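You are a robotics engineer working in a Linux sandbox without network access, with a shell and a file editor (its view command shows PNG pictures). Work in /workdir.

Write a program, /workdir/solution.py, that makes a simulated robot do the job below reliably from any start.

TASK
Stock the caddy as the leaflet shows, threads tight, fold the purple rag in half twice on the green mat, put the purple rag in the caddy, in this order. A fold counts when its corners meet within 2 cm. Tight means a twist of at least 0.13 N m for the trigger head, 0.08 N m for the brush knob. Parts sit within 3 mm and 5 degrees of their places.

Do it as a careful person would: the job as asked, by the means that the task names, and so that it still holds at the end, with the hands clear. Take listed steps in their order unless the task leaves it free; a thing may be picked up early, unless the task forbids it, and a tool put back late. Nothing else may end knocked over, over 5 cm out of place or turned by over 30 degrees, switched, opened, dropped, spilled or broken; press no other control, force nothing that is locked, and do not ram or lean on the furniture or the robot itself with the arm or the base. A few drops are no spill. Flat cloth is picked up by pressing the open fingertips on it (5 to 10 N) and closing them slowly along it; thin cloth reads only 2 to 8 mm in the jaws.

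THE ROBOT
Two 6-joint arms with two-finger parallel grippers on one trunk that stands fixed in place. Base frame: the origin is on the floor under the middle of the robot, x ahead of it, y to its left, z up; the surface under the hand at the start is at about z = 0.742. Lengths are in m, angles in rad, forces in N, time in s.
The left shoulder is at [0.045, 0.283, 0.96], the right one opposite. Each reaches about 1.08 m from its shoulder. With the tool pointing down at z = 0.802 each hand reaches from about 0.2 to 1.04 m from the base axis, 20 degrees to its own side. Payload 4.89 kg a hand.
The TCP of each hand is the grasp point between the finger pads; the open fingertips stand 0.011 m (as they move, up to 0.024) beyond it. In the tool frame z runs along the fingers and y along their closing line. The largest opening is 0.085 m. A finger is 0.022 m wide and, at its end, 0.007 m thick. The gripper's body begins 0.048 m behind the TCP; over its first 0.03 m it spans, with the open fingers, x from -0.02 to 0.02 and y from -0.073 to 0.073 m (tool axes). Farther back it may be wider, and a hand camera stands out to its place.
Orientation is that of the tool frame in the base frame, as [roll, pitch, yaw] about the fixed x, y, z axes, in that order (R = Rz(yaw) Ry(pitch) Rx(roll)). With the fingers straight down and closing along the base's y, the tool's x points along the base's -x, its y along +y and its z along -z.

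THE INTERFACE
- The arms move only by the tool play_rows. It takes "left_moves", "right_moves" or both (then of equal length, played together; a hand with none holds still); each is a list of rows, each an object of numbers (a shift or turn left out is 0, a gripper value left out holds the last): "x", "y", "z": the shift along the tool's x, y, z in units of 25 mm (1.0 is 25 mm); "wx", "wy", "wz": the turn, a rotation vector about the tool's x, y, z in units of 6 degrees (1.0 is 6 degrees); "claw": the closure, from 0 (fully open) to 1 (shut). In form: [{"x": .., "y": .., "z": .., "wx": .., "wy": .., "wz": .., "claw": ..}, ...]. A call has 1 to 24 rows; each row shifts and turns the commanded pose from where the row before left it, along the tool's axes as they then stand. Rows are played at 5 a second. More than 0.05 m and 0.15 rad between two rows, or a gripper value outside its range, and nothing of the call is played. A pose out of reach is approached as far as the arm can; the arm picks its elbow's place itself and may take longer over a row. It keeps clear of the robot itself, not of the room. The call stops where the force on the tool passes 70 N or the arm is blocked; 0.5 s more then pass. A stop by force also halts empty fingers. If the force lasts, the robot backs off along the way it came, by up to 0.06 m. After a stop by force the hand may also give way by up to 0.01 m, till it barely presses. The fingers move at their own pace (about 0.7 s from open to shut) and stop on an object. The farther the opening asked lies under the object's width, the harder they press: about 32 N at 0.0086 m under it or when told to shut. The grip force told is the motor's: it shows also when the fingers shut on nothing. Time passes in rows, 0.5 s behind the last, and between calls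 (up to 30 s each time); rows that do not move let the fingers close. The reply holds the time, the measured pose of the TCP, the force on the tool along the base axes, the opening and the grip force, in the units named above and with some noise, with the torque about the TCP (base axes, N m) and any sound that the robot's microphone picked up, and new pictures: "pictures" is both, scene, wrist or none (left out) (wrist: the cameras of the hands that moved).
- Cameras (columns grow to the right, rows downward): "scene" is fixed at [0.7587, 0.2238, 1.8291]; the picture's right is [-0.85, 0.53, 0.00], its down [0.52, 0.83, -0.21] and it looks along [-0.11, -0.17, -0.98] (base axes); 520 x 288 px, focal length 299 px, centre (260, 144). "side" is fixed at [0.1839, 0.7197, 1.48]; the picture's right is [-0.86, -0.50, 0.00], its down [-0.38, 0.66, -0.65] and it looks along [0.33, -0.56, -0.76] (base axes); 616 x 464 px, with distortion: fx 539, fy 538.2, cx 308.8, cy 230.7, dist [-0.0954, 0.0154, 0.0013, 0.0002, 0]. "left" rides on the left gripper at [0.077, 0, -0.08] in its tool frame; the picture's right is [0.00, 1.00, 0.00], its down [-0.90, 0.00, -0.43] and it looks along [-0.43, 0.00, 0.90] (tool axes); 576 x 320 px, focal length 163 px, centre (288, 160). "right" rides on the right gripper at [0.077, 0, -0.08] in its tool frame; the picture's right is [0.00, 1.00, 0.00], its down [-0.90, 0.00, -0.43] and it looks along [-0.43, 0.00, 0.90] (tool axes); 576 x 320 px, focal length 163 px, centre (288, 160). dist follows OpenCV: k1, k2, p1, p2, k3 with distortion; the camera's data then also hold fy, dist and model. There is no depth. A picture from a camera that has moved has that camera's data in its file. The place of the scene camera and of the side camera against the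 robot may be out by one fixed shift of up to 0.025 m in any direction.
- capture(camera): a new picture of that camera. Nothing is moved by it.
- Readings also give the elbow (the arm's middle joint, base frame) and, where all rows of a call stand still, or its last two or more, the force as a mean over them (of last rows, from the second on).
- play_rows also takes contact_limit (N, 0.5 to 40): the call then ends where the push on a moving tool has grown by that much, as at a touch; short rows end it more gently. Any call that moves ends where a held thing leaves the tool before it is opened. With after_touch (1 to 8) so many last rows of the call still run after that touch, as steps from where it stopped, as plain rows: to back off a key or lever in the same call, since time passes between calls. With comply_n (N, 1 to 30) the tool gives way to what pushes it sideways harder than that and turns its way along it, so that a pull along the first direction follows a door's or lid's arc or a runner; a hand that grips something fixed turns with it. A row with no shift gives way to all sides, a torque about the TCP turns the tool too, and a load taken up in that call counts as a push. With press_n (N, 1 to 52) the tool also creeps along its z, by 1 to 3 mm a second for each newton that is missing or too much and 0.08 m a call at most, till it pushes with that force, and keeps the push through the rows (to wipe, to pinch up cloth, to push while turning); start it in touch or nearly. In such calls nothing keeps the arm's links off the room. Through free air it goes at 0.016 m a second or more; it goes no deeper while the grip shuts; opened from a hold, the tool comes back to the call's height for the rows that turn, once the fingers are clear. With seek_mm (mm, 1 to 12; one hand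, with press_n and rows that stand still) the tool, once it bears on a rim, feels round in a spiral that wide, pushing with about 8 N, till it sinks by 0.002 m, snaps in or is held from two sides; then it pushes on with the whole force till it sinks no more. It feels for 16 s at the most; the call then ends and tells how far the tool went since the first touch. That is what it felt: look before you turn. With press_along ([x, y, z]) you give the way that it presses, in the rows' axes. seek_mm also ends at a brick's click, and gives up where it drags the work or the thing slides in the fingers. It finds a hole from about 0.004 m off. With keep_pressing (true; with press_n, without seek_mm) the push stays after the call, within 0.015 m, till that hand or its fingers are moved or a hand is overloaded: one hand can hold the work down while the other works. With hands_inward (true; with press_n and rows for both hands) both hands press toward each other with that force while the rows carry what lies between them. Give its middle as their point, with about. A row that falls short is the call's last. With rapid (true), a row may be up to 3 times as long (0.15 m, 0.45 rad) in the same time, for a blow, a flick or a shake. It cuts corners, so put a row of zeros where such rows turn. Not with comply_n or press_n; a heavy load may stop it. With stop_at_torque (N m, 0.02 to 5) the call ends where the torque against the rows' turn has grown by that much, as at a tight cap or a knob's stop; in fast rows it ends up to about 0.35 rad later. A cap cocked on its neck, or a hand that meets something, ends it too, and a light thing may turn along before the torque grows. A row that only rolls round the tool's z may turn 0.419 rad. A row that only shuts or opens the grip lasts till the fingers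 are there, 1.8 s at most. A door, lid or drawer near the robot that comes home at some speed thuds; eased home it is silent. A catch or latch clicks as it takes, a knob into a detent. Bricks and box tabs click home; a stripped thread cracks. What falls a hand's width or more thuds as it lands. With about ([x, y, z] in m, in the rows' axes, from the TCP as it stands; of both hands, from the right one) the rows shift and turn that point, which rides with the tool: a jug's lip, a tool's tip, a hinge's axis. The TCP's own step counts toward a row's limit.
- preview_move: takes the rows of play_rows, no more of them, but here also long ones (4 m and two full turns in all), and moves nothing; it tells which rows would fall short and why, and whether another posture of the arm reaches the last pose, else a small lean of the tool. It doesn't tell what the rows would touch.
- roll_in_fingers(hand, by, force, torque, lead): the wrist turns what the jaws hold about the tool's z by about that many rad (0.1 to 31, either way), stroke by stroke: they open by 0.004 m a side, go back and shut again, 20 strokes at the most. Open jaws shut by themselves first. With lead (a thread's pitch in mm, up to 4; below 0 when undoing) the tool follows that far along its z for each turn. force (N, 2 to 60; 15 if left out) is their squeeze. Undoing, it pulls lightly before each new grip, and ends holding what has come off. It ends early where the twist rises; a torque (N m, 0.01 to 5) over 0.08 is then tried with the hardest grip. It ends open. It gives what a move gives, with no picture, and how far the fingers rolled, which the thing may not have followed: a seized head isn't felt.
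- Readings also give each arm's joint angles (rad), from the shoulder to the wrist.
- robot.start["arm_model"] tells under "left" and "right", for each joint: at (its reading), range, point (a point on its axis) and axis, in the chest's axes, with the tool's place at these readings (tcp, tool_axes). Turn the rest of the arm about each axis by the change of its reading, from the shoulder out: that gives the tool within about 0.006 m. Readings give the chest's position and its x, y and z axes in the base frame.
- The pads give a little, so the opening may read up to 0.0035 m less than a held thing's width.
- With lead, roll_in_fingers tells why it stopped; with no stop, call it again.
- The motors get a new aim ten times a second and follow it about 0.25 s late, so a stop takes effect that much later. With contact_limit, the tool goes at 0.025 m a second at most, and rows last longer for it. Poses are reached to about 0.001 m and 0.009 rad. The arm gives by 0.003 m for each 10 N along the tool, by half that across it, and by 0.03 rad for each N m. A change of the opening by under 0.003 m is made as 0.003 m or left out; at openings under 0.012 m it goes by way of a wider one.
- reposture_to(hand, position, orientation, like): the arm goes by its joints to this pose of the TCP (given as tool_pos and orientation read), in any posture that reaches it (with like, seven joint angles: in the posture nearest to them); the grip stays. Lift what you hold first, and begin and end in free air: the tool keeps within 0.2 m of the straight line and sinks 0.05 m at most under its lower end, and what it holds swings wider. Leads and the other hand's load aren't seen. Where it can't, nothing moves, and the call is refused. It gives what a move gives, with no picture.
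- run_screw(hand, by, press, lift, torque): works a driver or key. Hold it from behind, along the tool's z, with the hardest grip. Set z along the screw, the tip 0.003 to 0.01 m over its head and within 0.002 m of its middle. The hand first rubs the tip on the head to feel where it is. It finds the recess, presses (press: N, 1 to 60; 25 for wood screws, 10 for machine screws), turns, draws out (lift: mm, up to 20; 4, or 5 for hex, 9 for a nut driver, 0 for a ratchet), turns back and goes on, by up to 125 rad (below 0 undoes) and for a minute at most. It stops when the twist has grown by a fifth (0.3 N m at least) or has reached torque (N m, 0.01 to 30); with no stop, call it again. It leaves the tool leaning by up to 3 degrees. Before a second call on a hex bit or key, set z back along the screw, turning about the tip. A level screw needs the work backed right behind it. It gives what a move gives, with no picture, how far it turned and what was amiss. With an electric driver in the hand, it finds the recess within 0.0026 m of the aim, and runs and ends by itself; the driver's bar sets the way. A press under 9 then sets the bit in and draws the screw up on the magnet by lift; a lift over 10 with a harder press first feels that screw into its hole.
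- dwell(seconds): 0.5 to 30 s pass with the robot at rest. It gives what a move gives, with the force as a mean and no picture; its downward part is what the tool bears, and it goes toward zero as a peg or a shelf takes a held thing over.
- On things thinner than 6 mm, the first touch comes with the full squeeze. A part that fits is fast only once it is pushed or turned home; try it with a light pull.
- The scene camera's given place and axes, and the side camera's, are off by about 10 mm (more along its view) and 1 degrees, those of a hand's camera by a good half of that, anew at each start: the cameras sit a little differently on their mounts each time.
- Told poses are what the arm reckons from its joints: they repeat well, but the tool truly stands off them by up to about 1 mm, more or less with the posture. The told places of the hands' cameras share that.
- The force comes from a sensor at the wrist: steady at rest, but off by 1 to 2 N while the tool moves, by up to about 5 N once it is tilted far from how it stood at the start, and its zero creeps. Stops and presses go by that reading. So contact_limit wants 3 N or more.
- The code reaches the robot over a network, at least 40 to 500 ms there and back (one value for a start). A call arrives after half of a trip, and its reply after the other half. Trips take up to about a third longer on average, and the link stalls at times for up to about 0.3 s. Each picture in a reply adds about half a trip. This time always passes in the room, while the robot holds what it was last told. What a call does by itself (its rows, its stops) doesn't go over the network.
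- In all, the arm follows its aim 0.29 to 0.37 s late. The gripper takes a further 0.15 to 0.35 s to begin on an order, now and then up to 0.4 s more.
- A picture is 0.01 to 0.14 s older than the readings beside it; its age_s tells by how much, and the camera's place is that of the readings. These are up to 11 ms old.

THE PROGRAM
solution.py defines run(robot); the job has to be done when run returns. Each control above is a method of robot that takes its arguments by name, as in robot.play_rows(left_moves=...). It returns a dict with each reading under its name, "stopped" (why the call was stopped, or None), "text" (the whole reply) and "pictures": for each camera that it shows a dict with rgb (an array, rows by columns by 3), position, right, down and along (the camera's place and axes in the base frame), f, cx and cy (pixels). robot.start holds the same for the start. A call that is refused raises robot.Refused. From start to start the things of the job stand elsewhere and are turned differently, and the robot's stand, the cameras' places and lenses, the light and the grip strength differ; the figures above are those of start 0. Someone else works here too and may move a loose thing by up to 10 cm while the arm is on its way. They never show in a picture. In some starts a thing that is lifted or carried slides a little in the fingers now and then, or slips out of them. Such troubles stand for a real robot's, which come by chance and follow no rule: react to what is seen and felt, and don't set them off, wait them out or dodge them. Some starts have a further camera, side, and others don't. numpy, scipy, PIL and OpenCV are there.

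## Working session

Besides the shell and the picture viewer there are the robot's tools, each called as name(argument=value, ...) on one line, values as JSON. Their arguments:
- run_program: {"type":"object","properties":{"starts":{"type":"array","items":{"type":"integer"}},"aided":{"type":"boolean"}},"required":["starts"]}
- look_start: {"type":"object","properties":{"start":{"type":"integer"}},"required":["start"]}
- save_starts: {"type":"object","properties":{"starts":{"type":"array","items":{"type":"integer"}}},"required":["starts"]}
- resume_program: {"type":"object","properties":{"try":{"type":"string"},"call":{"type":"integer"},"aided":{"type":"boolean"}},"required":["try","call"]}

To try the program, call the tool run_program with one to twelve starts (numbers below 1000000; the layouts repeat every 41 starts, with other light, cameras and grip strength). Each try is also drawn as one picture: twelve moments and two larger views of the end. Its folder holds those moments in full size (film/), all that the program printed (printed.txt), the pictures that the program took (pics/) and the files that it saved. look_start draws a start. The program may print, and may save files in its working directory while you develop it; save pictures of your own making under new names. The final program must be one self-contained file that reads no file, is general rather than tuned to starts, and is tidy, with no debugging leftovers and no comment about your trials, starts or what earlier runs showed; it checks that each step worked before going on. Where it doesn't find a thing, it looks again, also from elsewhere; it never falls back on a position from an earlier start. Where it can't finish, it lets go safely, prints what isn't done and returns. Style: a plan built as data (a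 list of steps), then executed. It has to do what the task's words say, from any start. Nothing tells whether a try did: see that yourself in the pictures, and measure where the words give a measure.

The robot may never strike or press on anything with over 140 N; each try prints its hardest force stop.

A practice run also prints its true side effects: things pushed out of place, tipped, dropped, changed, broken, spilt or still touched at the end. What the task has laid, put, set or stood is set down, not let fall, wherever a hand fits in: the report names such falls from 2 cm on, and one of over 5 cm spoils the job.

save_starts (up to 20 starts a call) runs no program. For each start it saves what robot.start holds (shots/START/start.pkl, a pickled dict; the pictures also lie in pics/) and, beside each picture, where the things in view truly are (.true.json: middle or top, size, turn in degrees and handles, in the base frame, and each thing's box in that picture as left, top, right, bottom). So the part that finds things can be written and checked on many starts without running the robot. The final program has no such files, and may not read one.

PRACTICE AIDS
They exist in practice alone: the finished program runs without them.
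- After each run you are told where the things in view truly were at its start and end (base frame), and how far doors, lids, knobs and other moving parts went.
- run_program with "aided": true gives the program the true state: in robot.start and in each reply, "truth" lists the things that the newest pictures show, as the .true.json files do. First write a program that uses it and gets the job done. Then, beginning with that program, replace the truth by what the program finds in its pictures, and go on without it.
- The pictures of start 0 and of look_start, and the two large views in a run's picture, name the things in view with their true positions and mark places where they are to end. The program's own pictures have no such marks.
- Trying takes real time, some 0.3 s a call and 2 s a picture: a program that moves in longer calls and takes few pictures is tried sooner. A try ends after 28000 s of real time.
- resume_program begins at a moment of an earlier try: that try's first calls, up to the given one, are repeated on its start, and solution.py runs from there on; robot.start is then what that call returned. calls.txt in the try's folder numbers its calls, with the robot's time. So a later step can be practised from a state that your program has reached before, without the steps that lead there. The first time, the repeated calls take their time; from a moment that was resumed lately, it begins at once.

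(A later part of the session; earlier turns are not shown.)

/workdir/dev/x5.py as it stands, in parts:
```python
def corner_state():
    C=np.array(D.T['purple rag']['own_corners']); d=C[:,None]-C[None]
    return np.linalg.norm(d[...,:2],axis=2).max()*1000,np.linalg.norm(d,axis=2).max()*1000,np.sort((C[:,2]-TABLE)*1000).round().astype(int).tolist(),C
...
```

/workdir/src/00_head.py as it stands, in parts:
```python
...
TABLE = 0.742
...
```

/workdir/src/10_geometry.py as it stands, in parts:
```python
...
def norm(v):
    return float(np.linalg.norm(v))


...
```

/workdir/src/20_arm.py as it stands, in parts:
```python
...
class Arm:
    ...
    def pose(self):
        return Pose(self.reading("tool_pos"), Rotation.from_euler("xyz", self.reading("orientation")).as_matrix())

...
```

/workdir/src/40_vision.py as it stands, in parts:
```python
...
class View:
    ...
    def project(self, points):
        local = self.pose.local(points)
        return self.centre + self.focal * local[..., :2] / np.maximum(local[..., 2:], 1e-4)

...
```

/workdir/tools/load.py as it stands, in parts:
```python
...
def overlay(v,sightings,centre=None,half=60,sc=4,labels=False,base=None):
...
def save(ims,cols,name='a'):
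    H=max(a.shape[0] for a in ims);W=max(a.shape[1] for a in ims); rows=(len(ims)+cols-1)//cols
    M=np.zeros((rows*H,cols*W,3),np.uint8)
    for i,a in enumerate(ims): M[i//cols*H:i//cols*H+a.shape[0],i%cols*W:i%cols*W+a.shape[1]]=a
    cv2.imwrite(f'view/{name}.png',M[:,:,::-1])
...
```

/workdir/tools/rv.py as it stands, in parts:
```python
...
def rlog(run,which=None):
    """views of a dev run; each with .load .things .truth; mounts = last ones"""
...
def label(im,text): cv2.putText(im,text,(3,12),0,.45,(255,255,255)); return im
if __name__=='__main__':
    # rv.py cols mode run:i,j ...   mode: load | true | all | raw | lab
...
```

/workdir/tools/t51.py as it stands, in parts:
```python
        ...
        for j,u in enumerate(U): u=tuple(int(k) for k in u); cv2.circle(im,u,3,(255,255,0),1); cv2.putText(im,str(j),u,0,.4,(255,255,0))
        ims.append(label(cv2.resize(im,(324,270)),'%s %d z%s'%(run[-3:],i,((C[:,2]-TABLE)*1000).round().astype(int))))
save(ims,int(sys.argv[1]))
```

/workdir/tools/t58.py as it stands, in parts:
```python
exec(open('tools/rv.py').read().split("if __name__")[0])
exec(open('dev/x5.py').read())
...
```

run_program(starts=[410,416,425,427,434,436,438,415,413,423,424,444], aided=true)

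```text
start 410: the program ran to its end; ended at 771 s after 267 calls; force stops 0; side effects: ck bottle on the floor; ck brush on the floor; ck roll on the floor; ck rag is still touched; picture: runs/035_start410/film.png
truly, at the start (base frame, m): square bottle middle [0.778, -0.383, 0.806], turned 91.0 degrees; dip tube middle [0.5, 0.45, 0.814], turned -90.0 degrees; seat brush middle [0.528, -0.175, 0.765], turned 142.0 degrees; roller handle middle [0.628, 0.392, 0.818], turned 167.0 degrees; lint roll middle [0.482, -0.044, 0.78], turned 25.0 degrees; roll cover middle [0.648, -0.262, 0.78], turned -99.0 degrees; trigger head middle [0.778, 0.413, 0.775], turned 27.0 degrees; brush knob middle [0.545, -0.349, 0.755], turned 1.0 degrees; purple rag middle [0.649, -0.018, 0.761], its own corners [[0.621, -0.012, 0.744], [0.586, -0.099, 0.78], [0.615, -0.125, 0.744], [0.764, 0.009, 0.744]], 37% lying open; green mat top [0.6, 0.04, 0.742], turned 90.0 degrees; caddy top [0.522, 0.233, 0.747], turned 83.0 degrees; caddy middle [0.564, 0.228, 0.766], turned -97.0 degrees; red plug middle [0.634, -0.471, 0.747], turned 90.0 degrees; red lead middle [0.519, -0.494, 0.743]; torch middle [0.824, -0.5, 0.883], turned -90.0 degrees; red plug middle [0.634, -0.517, 0.747], turned 90.0 degrees
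truly, at the end (base frame, m): square bottle middle [0.378, -0.852, 0.025], turned 14.0 degrees; dip tube middle [0.5, 0.45, 0.814], turned -90.0 degrees; seat brush middle [0.33, -0.5, 0.023], turned 151.0 degrees; roller handle middle [0.628, 0.392, 0.818], turned 167.0 degrees; lint roll middle [0.332, 0.5, 0.038], turned 34.0 degrees; roll cover middle [0.331, -0.498, 0.072], turned -114.0 degrees; trigger head middle [0.778, 0.413, 0.775], turned 27.0 degrees; brush knob middle [0.33, -0.5, 0.053], turned -14.0 degrees; purple rag middle [0.458, -0.198, 0.992], its own corners [[0.464, -0.322, 1.049], [0.424, -0.192, 0.852], [0.471, -0.045, 1.034], [0.474, -0.319, 1.059]], 19% lying open; green mat top [0.6, 0.04, 0.742], turned 90.0 degrees; caddy top [0.522, 0.233, 0.747], turned 83.0 degrees; red lead middle [0.519, -0.494, 0.743]; red plug middle [0.634, -0.471, 0.747], turned 90.0 degrees; red plug middle [0.634, -0.517, 0.747], turned 90.0 degrees; blue lead middle [0.519, -0.586, 0.743]
truly, parts that move: light switch rocker turns from -7 (shut) to 7 (open) degrees: 7 at the start, 7 to 7 on the way, 7 at the end
spread the rag on the mat: the rag doesn't lie flat
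oves, **options)["stopped"]
              ~~~~~~~~~^^^^^^^^^^^^^^^^^^^^^^^^^^^^^^^^^
  File "solution.py", line 2580, in logged
    if time.time()-D.t0>CAP or D.calls>2500: raise RuntimeError('dev cap')
                                             ^^^^^^^^^^^^^^^^^^^^^^^^^^^^^
RuntimeError: dev cap

start 416: the program ran to its end; ended at 758 s after 287 calls; force stops 0; side effects: ck bottle on the floor; ck brush on the floor; ck knob on the floor; ck roll on the floor; ck cover on the floor; picture: runs/035_start416/film.png
truly, at the start (base frame, m): square bottle middle [0.67, -0.42, 0.806], turned -103.0 degrees; dip tube middle [0.6, 0.4, 0.814], turned -90.0 degrees; seat brush middle [0.627, -0.14, 0.765], turned -81.0 degrees; roller handle middle [0.726, 0.38, 0.826], turned -172.0 degrees; lint roll middle [0.652, -0.249, 0.78], turned -98.0 degrees; roll cover middle [0.541, -0.173, 0.78], turned 13.0 degrees; trigger head middle [0.508, 0.398, 0.775], turned 66.0 degrees; brush knob middle [0.63, -0.311, 0.755], turned -101.0 degrees; purple rag middle [0.714, -0.023, 0.758], its own corners [[0.677, -0.017, 0.744], [0.658, -0.111, 0.78], [0.709, -0.138, 0.751], [0.825, 0.013, 0.744]], 41% lying open; green mat top [0.7, -0.01, 0.742], turned 90.0 degrees; caddy top [0.643, 0.235, 0.747], turned 90.0 degrees; caddy middle [0.685, 0.235, 0.766], turned -90.0 degrees; waste tank middle [0.81, 0.53, 0.79], turned -90.0 degrees; tank lid middle [0.685, 0.53, 0.756], turned -90.0 degrees; vent cap middle [0.575, 0.555, 0.753], turned -90.0 degrees; brush nozzle middle [0.795, 0.615, 0.791], turned 0.0 degrees
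truly, at the end (base frame, m): square bottle middle [0.521, -0.144, 0.025], turned 145.0 degrees; dip tube middle [0.6, 0.4, 0.814], turned -90.0 degrees; seat brush middle [0.398, 0.498, 0.023], turned -80.0 degrees; roller handle middle [0.726, 0.38, 0.826], turned -172.0 degrees; lint roll middle [0.248, 0.428, 0.019], turned -66.0 degrees; roll cover middle [0.547, 0.681, 0.023], turned 174.0 degrees; trigger head middle [0.508, 0.398, 0.775], turned 66.0 degrees; brush knob middle [0.398, 0.558, 0.014], turned -8.0 degrees; purple rag middle [0.653, 0.233, 0.758], its own corners [[0.586, 0.305, 0.761], [0.586, 0.292, 0.75], [0.596, 0.3, 0.753], [0.588, 0.313, 0.755]], 26% lying open; green mat top [0.7, -0.01, 0.742], turned 90.0 degrees; caddy top [0.643, 0.235, 0.747], turned 90.0 degrees; vent cap middle [0.575, 0.555, 0.753], turned -90.0 degrees; motor cover middle [0.605, 0.735, 0.794], turned -90.0 degrees; foam filter middle [0.605, 0.645, 0.751], turned -90.0 degrees; red lead middle [0.619, -0.544, 0.743]; blue lead middle [0.619, -0.636, 0.743]
the job is done

start 425: the program ran to its end; ended at 832 s after 271 calls; force stops 0; side effects: ck bottle on the floor; ck brush on the floor; ck knob on the floor; ck roll on the floor; ck cover on the floor; ck rag is still touched; picture: runs/035_start425/film.png
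truly, at the start (base frame, m): square bottle middle [0.568, -0.339, 0.806], turned 31.0 degrees; dip tube middle [0.55, 0.4, 0.814], turned -90.0 degrees; seat brush middle [0.568, -0.041, 0.765], turned 163.0 degrees; roller handle middle [0.836, 0.417, 0.818], turned 135.0 degrees; lint roll middle [0.486, -0.24, 0.78], turned -61.0 degrees; roll cover middle [0.627, -0.23, 0.78], turned 65.0 degrees; trigger head middle [0.841, 0.246, 0.775], turned -98.0 degrees; brush knob middle [0.602, -0.144, 0.755], turned -76.0 degrees; purple rag middle [0.699, -0.068, 0.761], its own corners [[0.671, -0.061, 0.744], [0.637, -0.148, 0.78], [0.666, -0.175, 0.744], [0.814, -0.041, 0.744]], 37% lying open; green mat top [0.65, -0.01, 0.742], turned 90.0 degrees; caddy top [0.577, 0.172, 0.747], turned 112.0 degrees; caddy middle [0.616, 0.188, 0.766], turned -68.0 degrees; red plug middle [0.684, -0.521, 0.747], turned 90.0 degrees; red lead middle [0.569, -0.544, 0.743]; red plug middle [0.684, -0.567, 0.747], turned 90.0 degrees; torch middle [0.874, -0.55, 0.883], turned -90.0 degrees
truly, at the end (base frame, m): square bottle middle [0.716, 0.227, 0.025], turned -59.0 degrees; dip tube middle [0.55, 0.4, 0.814], turned -90.0 degrees; seat brush middle [0.359, 0.479, 0.023], turned 170.0 degrees; roller handle middle [0.836, 0.417, 0.818], turned 135.0 degrees; lint roll middle [0.446, 0.555, 0.019], turned 101.0 degrees; roll cover middle [0.465, 0.275, 0.023], turned -87.0 degrees; trigger head middle [0.841, 0.246, 0.775], turned -98.0 degrees; brush knob middle [0.775, 0.02, 0.014], turned -118.0 degrees; purple rag middle [0.67, -0.211, 0.744], its own corners [[0.524, -0.347, 0.744], [0.527, -0.068, 0.744], [0.794, -0.075, 0.744], [0.798, -0.35, 0.744]], 96%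 lying open; green mat top [0.65, -0.01, 0.742], turned 90.0 degrees; caddy top [0.577, 0.173, 0.747], turned 112.0 degrees; red plug middle [0.684, -0.521, 0.747], turned 90.0 degrees; chair kit leaflet middle [1.021, -0.001, 0.873], turned -91.0 degrees; torch middle [0.874, -0.55, 0.883], turned -90.0 degrees; red plug middle [0.684, -0.567, 0.747], turned 90.0 degrees; blue plug middle [0.684, -0.613, 0.747], turned 90.0 degrees
oves, **options)["stopped"]
              ~~~~~~~~~^^^^^^^^^^^^^^^^^^^^^^^^^^^^^^^^^
  File "solution.py", line 2580, in logged
    if time.time()-D.t0>CAP or D.calls>2500: raise RuntimeError('dev cap')
                                             ^^^^^^^^^^^^^^^^^^^^^^^^^^^^^
RuntimeError: dev cap

start 427: the program ran to its end; ended at 663 s after 188 calls; force stops 3, the hardest at 70 N; side effects: ck bottle on the floor; ck brush on the floor; ck rag is still touched; picture: runs/035_start427/film.png
truly, at the start (base frame, m): square bottle middle [0.763, -0.344, 0.806], turned -87.0 degrees; dip tube middle [0.55, 0.4, 0.814], turned -90.0 degrees; seat brush middle [0.737, -0.25, 0.765], turned 0.0 degrees; roller handle middle [0.804, 0.314, 0.818], turned -19.0 degrees; lint roll middle [0.52, -0.149, 0.78], turned 26.0 degrees; roll cover middle [0.656, -0.25, 0.78], turned -46.0 degrees; trigger head middle [0.553, 0.311, 0.775], turned -41.0 degrees; brush knob middle [0.673, -0.319, 0.755], turned -12.0 degrees; purple rag middle [0.699, -0.068, 0.761], its own corners [[0.671, -0.061, 0.744], [0.637, -0.148, 0.78], [0.666, -0.175, 0.744], [0.814, -0.041, 0.744]], 37% lying open; green mat top [0.65, -0.01, 0.742], turned 90.0 degrees; caddy top [0.633, 0.139, 0.747], turned 92.0 degrees; caddy middle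 [0.675, 0.14, 0.766], turned -88.0 degrees; waste tank middle [0.76, 0.53, 0.79], turned -90.0 degrees; red plug middle [0.684, -0.521, 0.747], turned 90.0 degrees; red lead middle [0.569, -0.544, 0.743]; tank lid middle [0.635, 0.53, 0.756], turned -90.0 degrees
truly, at the end (base frame, m): square bottle middle [0.685, -0.476, 0.025], turned -65.0 degrees; dip tube middle [0.55, 0.4, 0.814], turned -90.0 degrees; seat brush middle [0.376, -0.5, 0.023], turned 1.0 degrees; roller handle middle [0.804, 0.314, 0.818], turned -19.0 degrees; lint roll middle [0.503, -0.076, 0.78], turned 40.0 degrees; roll cover middle [0.715, -0.281, 0.765], turned 95.0 degrees; trigger head middle [0.553, 0.311, 0.775], turned -41.0 degrees; brush knob middle [-0.001, 0.176, 0.059], turned 25.0 degrees; purple rag middle [0.486, -0.263, 0.883], its own corners [[0.594, -0.23, 0.753], [0.387, -0.296, 0.806], [0.484, -0.308, 1.054], [0.4, -0.296, 0.853]], 21% lying open; green mat top [0.65, -0.01, 0.742], turned 90.0 degrees; caddy top [0.633, 0.139, 0.747], turned 92.0 degrees; red lead middle [0.569, -0.544, 0.743]; caddy middle [0.675, 0.14, 0.766], turned -88.0 degrees; red plug middle [0.684, -0.521, 0.747], turned 90.0 degrees
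truly, parts that move: light switch rocker turns from -7 (shut) to 7 (open) degrees: 7 at the start, 7 to 7 on the way, 7 at the end
spread the rag on the mat: an arm was stopped on its way (stopped in row 20 (left hand): the force on the tool passed its limit at 70 N (the readings are from after the stop); the commanded pose is now the measured one)
spread the rag on the mat: an arm was stopped on its way (stopped in row 20 (left hand): the force on the tool passed its limit at 70 N (the readings are from after the stop); the commanded pose is now the measured one)
spread the rag on the mat: an arm was stopped on its way (stopped in row 24 (left hand): the force on the tool passed its limit at 70 N (the readings are from after the stop); the commanded pose is now the measured one)
oves, **options)["stopped"]
              ~~~~~~~~~^^^^^^^^^^^^^^^^^^^^^^^^^^^^^^^^^
  File "solution.py", line 2580, in logged
    if time.time()-D.t0>CAP or D.calls>2500: raise RuntimeError('dev cap')
                                             ^^^^^^^^^^^^^^^^^^^^^^^^^^^^^
RuntimeError: dev cap

start 434: the program ran to its end; ended at 557 s after 200 calls; force stops 0; side effects: ck bottle on the floor; ck brush on the floor; ck knob on the floor; ck handle on the floor; ck roll on the floor; ck cover on the floor; picture: runs/035_start434/film.png
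truly, at the start (base frame, m): square bottle middle [0.742, -0.209, 0.806], turned -69.0 degrees; dip tube middle [0.55, 0.4, 0.814], turned -90.0 degrees; seat brush middle [0.534, -0.296, 0.765], turned -61.0 degrees; roller handle middle [0.615, 0.021, 0.818], turned 147.0 degrees; lint roll middle [0.62, -0.3, 0.78], turned -96.0 degrees; roll cover middle [0.493, -0.402, 0.78], turned 135.0 degrees; trigger head middle [0.484, 0.413, 0.775], turned -84.0 degrees; brush knob middle [0.5, -0.028, 0.755], turned 99.0 degrees; purple rag middle [0.686, -0.109, 0.758], its own corners [[0.658, -0.092, 0.744], [0.612, -0.177, 0.781], [0.63, -0.217, 0.76], [0.841, -0.069, 0.745]], 42% lying open; green mat top [0.65, -0.01, 0.742], turned 90.0 degrees; caddy top [0.593, 0.235, 0.747], turned 90.0 degrees; caddy middle [0.635, 0.235, 0.766], turned -90.0 degrees; red lead middle [0.569, -0.544, 0.743]; red plug middle [0.684, -0.521, 0.747], turned 90.0 degrees; waste tank middle [0.76, 0.53, 0.79], turned -90.0 degrees; red plug middle [0.684, -0.567, 0.747], turned 90.0 degrees
truly, at the end (base frame, m): square bottle middle [-0.018, 0.58, 0.025], turned 48.0 degrees; dip tube middle [0.55, 0.4, 0.814], turned -90.0 degrees; seat brush middle [0.378, 0.496, 0.023], turned -42.0 degrees; roller handle middle [0.513, 0.371, 0.02], turned -103.0 degrees; lint roll middle [0.366, 0.396, 0.019], turned -18.0 degrees; roll cover middle [0.498, -0.16, 0.023], turned 134.0 degrees; trigger head middle [0.484, 0.413, 0.775], turned -84.0 degrees; brush knob middle [0.793, 0.907, 0.014], turned 47.0 degrees; purple rag middle [0.579, 0.23, 0.764], its own corners [[0.517, 0.292, 0.753], [0.519, 0.298, 0.759], [0.519, 0.273, 0.764], [0.522, 0.3, 0.749]], 22% lying open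; green mat top [0.65, -0.01, 0.742], turned 90.0 degrees; caddy top [0.593, 0.235, 0.747], turned 90.0 degrees; vent cap middle [0.525, 0.555, 0.753], turned -90.0 degrees; motor cover middle [0.555, 0.735, 0.794], turned -90.0 degrees; foam filter middle [0.555, 0.645, 0.751], turned -90.0 degrees; red lead middle [0.569, -0.544, 0.743]; blue lead middle [0.569, -0.636, 0.743]
truly, parts that move: light switch rocker turns from -7 (shut) to 7 (open) degrees: 7 at the start, 7 to 7 on the way, 7 at the end
the job is done

start 436: the program ran to its end; ended at 551 s after 198 calls; force stops 0; side effects: ck bottle on the floor; ck head on the floor; ck brush on the floor; ck knob on the floor; ck roll on the floor; ck cover on the floor; picture: runs/035_start436/film.png
truly, at the start (base frame, m): square bottle middle [0.785, -0.372, 0.806], turned 179.0 degrees; dip tube middle [0.55, 0.3, 0.814], turned -90.0 degrees; seat brush middle [0.5, -0.109, 0.765], turned -25.0 degrees; roller handle middle [0.477, 0.3, 0.818], turned 167.0 degrees; lint roll middle [0.677, -0.382, 0.78], turned 93.0 degrees; roll cover middle [0.536, -0.289, 0.78], turned -131.0 degrees; trigger head middle [0.614, -0.064, 0.775], turned 145.0 degrees; brush knob middle [0.609, -0.445, 0.755], turned -35.0 degrees; purple rag middle [0.699, -0.168, 0.761], its own corners [[0.671, -0.161, 0.744], [0.637, -0.248, 0.78], [0.666, -0.275, 0.744], [0.814, -0.141, 0.744]], 37% lying open; green mat top [0.65, -0.11, 0.742], turned 90.0 degrees; caddy top [0.593, 0.135, 0.747], turned 90.0 degrees; torch middle [0.874, -0.65, 0.883], turned -90.0 degrees; red plug middle [0.684, -0.621, 0.747], turned 90.0 degrees; caddy middle [0.635, 0.135, 0.766], turned -90.0 degrees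; red plug middle [0.684, -0.667, 0.747], turned 90.0 degrees; red lead middle [0.569, -0.644, 0.743]
truly, at the end (base frame, m): square bottle middle [0.721, -0.437, 0.025], turned -13.0 degrees; dip tube middle [0.55, 0.3, 0.814], turned -90.0 degrees; seat brush middle [0.383, -0.5, 0.023], turned 12.0 degrees; roller handle middle [0.477, 0.3, 0.818], turned 167.0 degrees; lint roll middle [0.337, -0.446, 0.036], turned -26.0 degrees; roll cover middle [0.609, -0.693, 0.023], turned -118.0 degrees; trigger head middle [0.349, 0.546, 0.015], turned -175.0 degrees; brush knob middle [0.006, -0.466, 0.014], turned 85.0 degrees; purple rag middle [0.59, 0.129, 0.759], its own corners [[0.514, 0.195, 0.75], [0.53, 0.196, 0.762], [0.526, 0.181, 0.764], [0.521, 0.202, 0.749]], 26% lying open; green mat top [0.65, -0.11, 0.742], turned 90.0 degrees; caddy top [0.593, 0.135, 0.747], turned 90.0 degrees; motor cover middle [0.555, 0.635, 0.794], turned -90.0 degrees; vent cap middle [0.525, 0.455, 0.753], turned -90.0 degrees; foam filter middle [0.555, 0.545, 0.751], turned -90.0 degrees; red lead middle [0.569, -0.644, 0.743]; blue lead middle [0.569, -0.736, 0.743]
the job is done

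start 438: the program ran to its end; ended at 758 s after 290 calls; force stops 0; side effects: ck bottle on the floor; ck brush on the floor; ck knob on the floor; ck cover on the floor; picture: runs/035_start438/film.png
truly, at the start (base frame, m): square bottle middle [0.761, -0.216, 0.806], turned -77.0 degrees; dip tube middle [0.6, 0.5, 0.814], turned -90.0 degrees; seat brush middle [0.578, -0.165, 0.765], turned 169.0 degrees; roller handle middle [0.886, 0.388, 0.818], turned -173.0 degrees; lint roll middle [0.599, 0.104, 0.78], turned 159.0 degrees; roll cover middle [0.553, -0.007, 0.78], turned -69.0 degrees; trigger head middle [0.864, 0.529, 0.775], turned -41.0 degrees; brush knob middle [0.856, -0.11, 0.755], turned -131.0 degrees; purple rag middle [0.738, 0.053, 0.758], its own corners [[0.707, 0.074, 0.744], [0.651, 0.0, 0.781], [0.689, -0.059, 0.744], [0.886, 0.095, 0.744]], 41% lying open; green mat top [0.7, 0.09, 0.742], turned 90.0 degrees; caddy top [0.643, 0.335, 0.747], turned 90.0 degrees; caddy middle [0.685, 0.335, 0.766], turned -90.0 degrees; tank lid middle [0.685, 0.63, 0.756], turned -90.0 degrees; vent cap middle [0.575, 0.655, 0.753], turned -90.0 degrees; waste tank middle [0.81, 0.63, 0.79], turned -90.0 degrees; red lead middle [0.619, -0.444, 0.743]
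truly, at the end (base frame, m): square bottle middle [0.835, 0.989, 0.025], turned 46.0 degrees; dip tube middle [0.6, 0.5, 0.814], turned -90.0 degrees; seat brush middle [0.401, 0.499, 0.023], turned 179.0 degrees; roller handle middle [0.886, 0.388, 0.818], turned -173.0 degrees; lint roll middle [0.401, 0.503, 0.072], turned 165.0 degrees; roll cover middle [0.293, 0.337, 0.038], turned 79.0 degrees; trigger head middle [0.864, 0.529, 0.775], turned -41.0 degrees; brush knob middle [0.684, 0.388, 0.013], turned 100.0 degrees; purple rag middle [0.628, 0.336, 0.764], its own corners [[0.559, 0.394, 0.758], [0.562, 0.389, 0.754], [0.561, 0.409, 0.752], [0.558, 0.38, 0.763]], 23% lying open; green mat top [0.7, 0.09, 0.742], turned 90.0 degrees; caddy top [0.643, 0.335, 0.747], turned 90.0 degrees; vent cap middle [0.575, 0.655, 0.753], turned -90.0 degrees; blue lead middle [0.619, -0.536, 0.743]; yellow lead middle [0.619, -0.628, 0.743]; red lead middle [0.619, -0.444, 0.743]; foam filter middle [0.605, 0.745, 0.751], turned -90.0 degrees
truly, parts that move: light switch rocker turns from -7 (shut) to 7 (open) degrees: 7 at the start, 7 to 7 on the way, 7 at the end
the job is done

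start 415: the program ran to its end; ended at 426 s after 145 calls; force stops 0; side effects: ck bottle on the floor; ck brush on the floor; ck knob on the floor; ck roll on the floor; ck cover on the floor; picture: runs/035_start415/film.png
truly, at the start (base frame, m): square bottle middle [0.822, -0.472, 0.806], turned 113.0 degrees; dip tube middle [0.65, 0.3, 0.814], turned -90.0 degrees; seat brush middle [0.788, -0.351, 0.765], turned 158.0 degrees; roller handle middle [0.847, 0.196, 0.818], turned -89.0 degrees; lint roll middle [0.704, -0.449, 0.78], turned 83.0 degrees; roll cover middle [0.679, -0.285, 0.78], turned 37.0 degrees; trigger head middle [0.737, 0.3, 0.783], turned 0.0 degrees; brush knob middle [0.617, -0.113, 0.755], turned 151.0 degrees; purple rag middle [0.799, -0.168, 0.761], its own corners [[0.771, -0.161, 0.744], [0.737, -0.248, 0.78], [0.766, -0.275, 0.744], [0.914, -0.141, 0.744]], 37% lying open; green mat top [0.75, -0.11, 0.742], turned 90.0 degrees; caddy top [0.646, 0.044, 0.747], turned 90.0 degrees; caddy middle [0.688, 0.044, 0.766], turned -90.0 degrees; red lead middle [0.669, -0.644, 0.743]; vent cap middle [0.625, 0.455, 0.753], turned -90.0 degrees
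truly, at the end (base frame, m): square bottle middle [0.368, -0.414, 0.025], turned 111.0 degrees; dip tube middle [0.65, 0.3, 0.814], turned -90.0 degrees; seat brush middle [0.406, -1.05, 0.018], turned 63.0 degrees; roller handle middle [0.847, 0.196, 0.818], turned -89.0 degrees; lint roll middle [0.401, -0.503, 0.038], turned 102.0 degrees; roll cover middle [0.398, -0.204, 0.023], turned -31.0 degrees; trigger head middle [0.737, 0.3, 0.783], turned 0.0 degrees; brush knob middle [0.398, 0.498, 0.013], turned 132.0 degrees; purple rag middle [0.625, -0.363, 0.756], its own corners [[0.583, -0.424, 0.774], [0.565, -0.416, 0.745], [0.709, -0.462, 0.745], [0.74, -0.326, 0.767]], 43% lying open; green mat top [0.75, -0.11, 0.742], turned 90.0 degrees; caddy top [0.646, 0.044, 0.747], turned 90.0 degrees; red plug middle [0.784, -0.621, 0.747], turned 90.0 degrees; red lead middle [0.669, -0.644, 0.743]; red plug middle [0.784, -0.667, 0.747], turned 90.0 degrees; torch middle [0.974, -0.65, 0.883], turned -90.0 degrees; blue plug middle [0.784, -0.713, 0.747], turned 90.0 degrees
spread the rag on the mat: the rag slipped from the left hand
spread the rag on the mat: an arm was stopped on its way (it fell short)
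spread the rag on the mat: an arm was stopped on its way (it fell short)
spread the rag on the mat: an arm was stopped on its way (it fell short)
spread the rag on the mat: an arm was stopped on its way (it fell short)
spread the rag on the mat: an arm was stopped on its way (it fell short)
clear the hands: an arm was stopped on its way (it fell short)
the job is done

start 413: the program ran to its end; ended at 749 s after 301 calls; force stops 0; side effects: ck bottle on the floor; ck brush on the floor; ck knob on the floor; ck cover on the floor; picture: runs/035_start413/film.png
truly, at the start (base frame, m): square bottle middle [0.507, -0.337, 0.806], turned -158.0 degrees; dip tube middle [0.5, 0.4, 0.814], turned -90.0 degrees; seat brush middle [0.54, -0.206, 0.765], turned -75.0 degrees; roller handle middle [0.789, 0.4, 0.818], turned 36.0 degrees; lint roll middle [0.571, -0.467, 0.78], turned 121.0 degrees; roll cover middle [0.77, -0.209, 0.78], turned -108.0 degrees; trigger head middle [0.734, 0.195, 0.775], turned -10.0 degrees; brush knob middle [0.43, -0.392, 0.755], turned 47.0 degrees; purple rag middle [0.649, -0.068, 0.761], its own corners [[0.621, -0.061, 0.744], [0.587, -0.148, 0.78], [0.616, -0.175, 0.744], [0.764, -0.041, 0.744]], 37% lying open; green mat top [0.6, -0.01, 0.742], turned 90.0 degrees; caddy top [0.567, 0.17, 0.747], turned 176.0 degrees; caddy middle [0.57, 0.212, 0.766], turned -4.0 degrees; red plug middle [0.634, -0.521, 0.747], turned 90.0 degrees; red lead middle [0.519, -0.544, 0.743]; torch middle [0.824, -0.55, 0.883], turned -90.0 degrees; red plug middle [0.634, -0.567, 0.747], turned 90.0 degrees
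truly, at the end (base frame, m): square bottle middle [0.375, -0.146, 0.025], turned -19.0 degrees; dip tube middle [0.5, 0.4, 0.814], turned -90.0 degrees; seat brush middle [0.138, 0.433, 0.023], turned -85.0 degrees; roller handle middle [0.789, 0.4, 0.818], turned 36.0 degrees; lint roll middle [0.571, -0.467, 0.78], turned 121.0 degrees; roll cover middle [0.655, 0.106, 0.038], turned -151.0 degrees; trigger head middle [0.734, 0.195, 0.775], turned -10.0 degrees; brush knob middle [0.209, 0.495, 0.013], turned -63.0 degrees; purple rag middle [0.565, 0.176, 0.76], its own corners [[0.489, 0.111, 0.762], [0.499, 0.116, 0.752], [0.504, 0.107, 0.75], [0.505, 0.108, 0.764]], 24% lying open; green mat top [0.6, -0.01, 0.742], turned 90.0 degrees; caddy top [0.567, 0.17, 0.747], turned 176.0 degrees; vent cap middle [0.475, 0.555, 0.753], turned -90.0 degrees; foam filter middle [0.505, 0.645, 0.751], turned -90.0 degrees; red lead middle [0.519, -0.544, 0.743]; blue lead middle [0.519, -0.636, 0.743]; tank lid middle [0.585, 0.53, 0.756], turned -90.0 degrees
the job is done

start 423: the program ran to its end; ended at 785 s after 237 calls; force stops 0; side effects: ck bottle on the floor; ck knob on the floor; ck roll on the floor; ck cover on the floor; ck rag is still touched; picture: runs/035_start423/film.png
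truly, at the start (base frame, m): square bottle middle [0.653, -0.154, 0.806], turned 74.0 degrees; dip tube middle [0.45, 0.45, 0.814], turned -90.0 degrees; seat brush middle [0.542, -0.276, 0.765], turned 25.0 degrees; roller handle middle [0.637, 0.2, 0.818], turned -11.0 degrees; lint roll middle [0.405, -0.098, 0.78], turned -6.0 degrees; roll cover middle [0.679, -0.339, 0.78], turned -125.0 degrees; trigger head middle [0.648, 0.312, 0.775], turned -67.0 degrees; brush knob middle [0.615, -0.275, 0.755], turned 101.0 degrees; purple rag middle [0.599, -0.018, 0.761], its own corners [[0.571, -0.012, 0.744], [0.536, -0.099, 0.78], [0.565, -0.125, 0.744], [0.714, 0.009, 0.744]], 37% lying open; green mat top [0.55, 0.04, 0.742], turned 90.0 degrees; caddy top [0.477, 0.291, 0.747], turned 6.0 degrees; caddy middle [0.481, 0.249, 0.766], turned -174.0 degrees; waste tank middle [0.66, 0.58, 0.79], turned -90.0 degrees; chair kit leaflet middle [0.9, 0.171, 0.873], turned -97.0 degrees; tank lid middle [0.535, 0.58, 0.756], turned -90.0 degrees; vent cap middle [0.425, 0.605, 0.753], turned -90.0 degrees
truly, at the end (base frame, m): square bottle middle [0.282, 0.495, 0.064], turned 72.0 degrees; dip tube middle [0.45, 0.45, 0.814], turned -90.0 degrees; seat brush middle [0.567, -0.268, 0.765], turned 26.0 degrees; roller handle middle [0.637, 0.2, 0.818], turned -11.0 degrees; lint roll middle [0.339, 0.576, 0.038], turned -66.0 degrees; roll cover middle [0.44, 0.124, 0.023], turned 150.0 degrees; trigger head middle [0.648, 0.312, 0.775], turned -67.0 degrees; brush knob middle [0.506, -0.143, 0.013], turned 82.0 degrees; purple rag middle [0.583, -0.151, 0.749], its own corners [[0.446, -0.007, 0.746], [0.442, -0.285, 0.745], [0.708, -0.3, 0.756], [0.711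, -0.026, 0.747]], 94% lying open; green mat top [0.55, 0.04, 0.742], turned 90.0 degrees; caddy top [0.477, 0.291, 0.747], turned 6.0 degrees; red plug middle [0.584, -0.471, 0.747], turned 90.0 degrees; torch middle [0.774, -0.5, 0.883], turned -90.0 degrees; red plug middle [0.584, -0.517, 0.747], turned 90.0 degrees; chair kit leaflet middle [0.9, 0.171, 0.873], turned -97.0 degrees; blue plug middle [0.584, -0.563, 0.747], turned 90.0 degrees
truly, parts that move: light switch rocker turns from -7 (shut) to 7 (open) degrees: 7 at the start, 7 to 7 on the way, 7 at the end
fold the rag the first time: the corners don't meet
fold the rag the first time: the right hand didn't get hold of the rag
fold the rag the first time: the right hand didn't get hold of the rag
fold the rag the first time: the corners don't meet
oves, **options)["stopped"]
              ~~~~~~~~~^^^^^^^^^^^^^^^^^^^^^^^^^^^^^^^^^
  File "solution.py", line 2580, in logged
    if time.time()-D.t0>CAP or D.calls>2500: raise RuntimeError('dev cap')
                                             ^^^^^^^^^^^^^^^^^^^^^^^^^^^^^
RuntimeError: dev cap

start 424: the program ran to its end; ended at 719 s after 248 calls; force stops 1, the hardest at 70 N; side effects: ck bottle on the floor; ck brush on the floor; ck roll on the floor; ck cover on the floor; ck rag is still touched; picture: runs/035_start424/film.png
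truly, at the start (base frame, m): square bottle middle [0.698, -0.418, 0.806], turned -179.0 degrees; dip tube middle [0.45, 0.4, 0.814], turned -90.0 degrees; seat brush middle [0.589, -0.36, 0.765], turned -113.0 degrees; roller handle middle [0.739, 0.298, 0.818], turned -56.0 degrees; lint roll middle [0.413, -0.003, 0.78], turned -59.0 degrees; roll cover middle [0.427, -0.195, 0.78], turned 39.0 degrees; trigger head middle [0.72, 0.425, 0.775], turned 84.0 degrees; brush knob middle [0.429, -0.111, 0.755], turned 64.0 degrees; purple rag middle [0.605, -0.122, 0.757], its own corners [[0.576, -0.109, 0.744], [0.514, -0.168, 0.778], [0.558, -0.238, 0.744], [0.758, -0.085, 0.745]], 45% lying open; green mat top [0.55, -0.01, 0.742], turned 90.0 degrees; caddy top [0.469, 0.22, 0.747], turned 78.0 degrees; caddy middle [0.51, 0.211, 0.766], turned -102.0 degrees; torch middle [0.774, -0.55, 0.883], turned -90.0 degrees; red plug middle [0.584, -0.521, 0.747], turned 90.0 degrees; waste tank middle [0.66, 0.53, 0.79], turned -90.0 degrees; red plug middle [0.584, -0.567, 0.747], turned 90.0 degrees
truly, at the end (base frame, m): square bottle middle [0.589, -0.516, 0.025], turned -101.0 degrees; dip tube middle [0.45, 0.4, 0.814], turned -90.0 degrees; seat brush middle [0.281, -0.495, 0.023], turned -104.0 degrees; roller handle middle [0.739, 0.298, 0.818], turned -56.0 degrees; lint roll middle [0.279, 0.499, 0.038], turned -52.0 degrees; roll cover middle [0.115, -0.25, 0.023], turned 143.0 degrees; trigger head middle [0.72, 0.425, 0.775], turned 84.0 degrees; brush knob middle [0.492, -0.111, 0.76], turned 76.0 degrees; purple rag middle [0.518, -0.145, 0.754], its own corners [[0.444, -0.019, 0.744], [0.442, -0.274, 0.744], [0.448, -0.271, 0.774], [0.493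, -0.013, 0.775]], 47% lying open; green mat top [0.55, -0.01, 0.742], turned 90.0 degrees; caddy top [0.469, 0.22, 0.747], turned 78.0 degrees; red plug middle [0.584, -0.521, 0.747], turned 90.0 degrees; red lead middle [0.469, -0.544, 0.743]; vent cap middle [0.425, 0.555, 0.753], turned -90.0 degrees; motor cover middle [0.455, 0.735, 0.794], turned -90.0 degrees; red plug middle [0.584, -0.567, 0.747], turned 90.0 degrees
fold the rag the second time: the corners don't meet
fold the rag the first time: the rag no longer lies ready
spread the rag on the mat: the rag doesn't lie flat
oves, **options)["stopped"]
              ~~~~~~~~~^^^^^^^^^^^^^^^^^^^^^^^^^^^^^^^^^
  File "solution.py", line 2580, in logged
    if time.time()-D.t0>CAP or D.calls>2500: raise RuntimeError('dev cap')
                                             ^^^^^^^^^^^^^^^^^^^^^^^^^^^^^
RuntimeError: dev cap

start 444: the program ran to its end; ended at 863 s after 318 calls; force stops 0; side effects: ck bottle on the floor; ck brush on the floor; ck knob on the floor; ck roll on the floor; ck cover on the floor; picture: runs/035_start444/film.png
truly, at the start (base frame, m): square bottle middle [0.572, -0.203, 0.806], turned -33.0 degrees; dip tube middle [0.5, 0.4, 0.814], turned -90.0 degrees; seat brush middle [0.492, -0.386, 0.765], turned 82.0 degrees; roller handle middle [0.578, 0.41, 0.826], turned 10.0 degrees; lint roll middle [0.501, 0.077, 0.78], turned 26.0 degrees; roll cover middle [0.659, -0.347, 0.78], turned 31.0 degrees; trigger head middle [0.783, 0.422, 0.775], turned -134.0 degrees; brush knob middle [0.438, -0.187, 0.755], turned 71.0 degrees; purple rag middle [0.649, -0.068, 0.761], its own corners [[0.621, -0.062, 0.744], [0.586, -0.149, 0.78], [0.615, -0.175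, 0.744], [0.764, -0.041, 0.744]], 37% lying open; green mat top [0.6, -0.01, 0.742], turned 90.0 degrees; caddy top [0.705, 0.157, 0.747], turned -169.0 degrees; caddy middle [0.697, 0.198, 0.766], turned 11.0 degrees; waste tank middle [0.71, 0.53, 0.79], turned -90.0 degrees; tank lid middle [0.585, 0.53, 0.756], turned -90.0 degrees; vent cap middle [0.475, 0.555, 0.753], turned -90.0 degrees; brush nozzle middle [0.695, 0.615, 0.791], turned 0.0 degrees
truly, at the end (base frame, m): square bottle middle [0.226, 0.508, 0.025], turned -96.0 degrees; dip tube middle [0.5, 0.4, 0.814], turned -90.0 degrees; seat brush middle [0.494, 0.957, 0.02], turned 65.0 degrees; roller handle middle [0.578, 0.41, 0.826], turned 10.0 degrees; lint roll middle [0.378, 0.575, 0.019], turned -31.0 degrees; roll cover middle [0.324, 0.597, 0.023], turned -121.0 degrees; trigger head middle [0.783, 0.422, 0.775], turned -134.0 degrees; brush knob middle [0.33, 0.498, 0.013], turned 103.0 degrees; purple rag middle [0.708, 0.164, 0.762], its own corners [[0.64, 0.228, 0.758], [0.631, 0.218, 0.753], [0.618, 0.217, 0.751], [0.631, 0.206, 0.762]], 24% lying open; green mat top [0.6, -0.01, 0.742], turned 90.0 degrees; caddy top [0.705, 0.157, 0.747], turned -169.0 degrees; vent cap middle [0.475, 0.555, 0.753], turned -90.0 degrees; motor cover middle [0.505, 0.735, 0.794], turned -90.0 degrees; foam filter middle [0.505, 0.645, 0.751], turned -90.0 degrees; red lead middle [0.519, -0.544, 0.743]; blue lead middle [0.519, -0.636, 0.743]
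the job is done
```

```bash
cd /workdir; for r in runs/035_*; do grep -h "TRIAL\|STOWED" $r/dev.txt | sed -E "s/^ *[0-9]+ #[0-9]+ (v[0-9]+) /${r: -3} \1 /; s/TRIAL //; s/before //; s/\. / /g; s/\.\]/]/g"; done | awk '{k=($3=="STOWED")?$4"R":$3; print k, $0}' | sort -s -k1,1 | cut -d' ' -f2- | cut -c1-175
```

```text
413 v30 c63i60 l w 12.0 11.2 | 19 hang 38 after 19/19 [3, 9, 16, 19] off 8 -1 span [152 150 134 144] | 15,-6 15,0 1,-13 > 8,1 8,6 -1,-9
425 v35 c63i60 l w 13.3 11.5 | 20 hang 37 after 18/22 [3, 12, 15, 17] off 2 1 span [158 156 130 140] | -4,-9 -4,-19 -8,-8 > -12,0 -6,-15 -15,0
436 v32 c63i60 l w 10.9 9.6 | 15 hang 42 after 30/33 [2, 8, 16, 21] off 4 1 span [158 156 123 145] | 4,-3 -5,5 -1,-8 > 6,27 -5,29 -3,18
438 v30 c63i60 l w 13.3 10.9 | 19 hang 56 after 18/21 [2, 10, 16, 19] off 8 0 span [152 148 136 142] | 5,0 3,2 -11,-5 > 4,6 6,3 -6,-8
413 v81 STOWED c63i60 19 after 16/20 [8, 10, 20, 22] [ -5 -33]
416 v72 STOWED c63i60 21 after 21/22 [8, 11, 13, 19] [ -1 -29]
444 v48 STOWED c63i60 23 after 64/68 [11, 20, 27, 43] [ -4 -44]
410 v35 k52i70 l w 9.0 8.0 | 16 hang 75 after 24/29 [2, 10, 16, 22] off 18 1 span [138 144 146 152] | 3,0 4,-4 -1,-14 > -8,4 -3,-7 -7,-19
413 v45 k52i70 l w 13.2 12.4 | 25 hang 74 after 36/37 [5, 5, 12, 15] off 26 -0 span [138 143 152 155] | 15,-10 10,13 5,-11 > 23,-5 23,-3 19,-30
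416 v37 k52i70 l w 9.2 9.2 | 29 hang 70 after 50/52 [5, 6, 15, 19] off 12 4 span [140 148 146 138] | 4,-14 5,-8 10,-26 > 11,-34 10,-28 16,-46
434 v34 k52i70 l w 8.7 7.5 | 24 hang 88 after 30/36 [2, 10, 20, 21] off 5 -7 span [139 146 140 152] | -4,0 -3,4 -23,-7 > 6,21 -1,30 -9,11
444 v32 k52i70 r w 11.2 11.2 | 18 hang 69 after 26/28 [5, 5, 14, 15] off 10 -2 span [136 140 150 152] | -7,-3 -12,0 -1,-14 > -6,18 -11,23 5,6
410 v40 k63i40 l w 10.2 9.3 | 24 hang 72 after 36/41 [2, 10, 15, 21] off 4 3 span [142 141 147 152] | -8,4 -3,-7 -7,-19 > -5,-10 -1,-24 -6,-35
425 v30 k63i40 l w 11.2 10.8 | 13 hang 55 after 20/26 [12, 21, 29, 30] off -4 12 span [139 137 152 151] | 5,-2 -2,1 4,-9 > -4,-9 -8,-8 -3,-19
444 v37 k63i40 r w 12.1 11.6 | 26 hang 34 after 23/23 [4, 6, 14, 14] off 3 11 span [131 133 125 151] | 7,-18 -5,4 12,-12 > 9,-7 -3,5 11,-11
434 v46 STOWED k63i40 30 after 27/31 [7, 11, 17, 22] [  7 -53]
438 v76 STOWED k63i40 16 after 29/31 [10, 12, 16, 21] [ -2 -53]
410 v30 k70i70 l w 17.9 10.2 | 11 hang 50 after 16/24 [2, 10, 15, 21] off 6 2 span [136 141 146 151] | 0,2 0,1 -7,-4 > 3,0 5,-3 0,-15
413 v40 k70i70 l w 12.8 11.2 | 21 hang 84 after 25/25 [2, 7, 15, 16] off -2 1 span [134 132 148 150] | 2,0 -1,0 -6,-19 > 14,-11 11,12 4,-11
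416 v32 k70i70 l w 10.0 10.0 | 14 hang 64 after 29/32 [4, 6, 15, 19] off 1 -0 span [136 142 151 153] | -2,-2 0,5 0,-7 > 4,-14 5,-8 11,-26
438 v40 k70i70 l w 14.7 11.5 | 22 hang 63 after 38/41 [2, 11, 15, 18] off 1 -3 span [126 141 151 150] | -2,3 -2,-4 -14,-15 > 12,-15 12,-25 3,-37
425 v51 STOWED k70i70 27 after 31/34 [10, 19, 23, 24] [ 11 -39]
436 v49 STOWED k70i70 34 after 22/26 [7, 8, 20, 22] [  5 -38]
413 v35 s85i30 l w 12.4 11.2 | 19 hang 43 after 21/25 [4, 10, 14, 18] off -9 15 span [124 142 152 154] | 8,1 8,6 -1,-9 > 2,0 -1,0 -6,-19
425 v40 s85i30 l w 8.6 8.3 | 18 hang 58 after 27/30 [5, 13, 16, 19] off -11 21 span [130 146 152 160] | -12,0 -15,0 -6,-15 > -14,3 -26,-3 -16,-20
436 v37 s85i30 l w 8.7 8.4 | 30 hang 87 after 34/37 [2, 2, 17, 18] off -17 13 span [124 152 148 162] | 9,26 -1,30 -1,18 > -11,22 -26,21 -23,7
438 v35 s85i30 l w 12.3 12.3 | 18 hang 53 after 22/27 [2, 11, 15, 18] off -7 13 span [120 142 148 154] | 4,6 6,3 -6,-8 > -3,2 -1,-5 -12,-17
444 v82 STOWED s85i30 14 after 25/26 [9, 11, 16, 20] [  8 -30]
```

```bash
cd /workdir; export OMP_NUM_THREADS=1; cat > tools/t59.py <<'EOF'
# rag seen whole with true corners: cols run:views
exec(open('tools/rv.py').read().split("if __name__")[0])
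ims=[]
for a in sys.argv[2:]:
    run,ids=a.split(':'); ids=[int(i) for i in ids.split(',')]; b,V=rlog(run,ids)
    for i in ids:
        v=V[i]; t=v.truth['purple rag']; C=np.array(t['own_corners']); c=np.array(t['centre']); near=norm(c-v.pose.p)<0.25; h=(108,90) if near else (72,60); sc=1.5 if near else 2.25
        im=overlay(v,[],c,h,sc); U=(v.project(C)-v.project(c)+h)*sc
        for j,u in enumerate(U): u=tuple(int(k) for k in u); cv2.circle(im,u,3,(255,255,0),1); cv2.putText(im,str(j),u,0,.4,(255,255,0))
        ims.append(label(cv2.resize(im,(324,270)),'%s %d z%s'%(run[-3:],i,((C[:,2]-TABLE)*1000).round().astype(int))))
save(ims,int(sys.argv[1]))
EOF
python tools/t59.py 6 035_start436:28,30,32 035_start413:26,28,30 035_start425:31,33,35 035_start438:26,28,30 035_start444:43,45,47 035_start416:67,69,71
```

```text
(no output)
```

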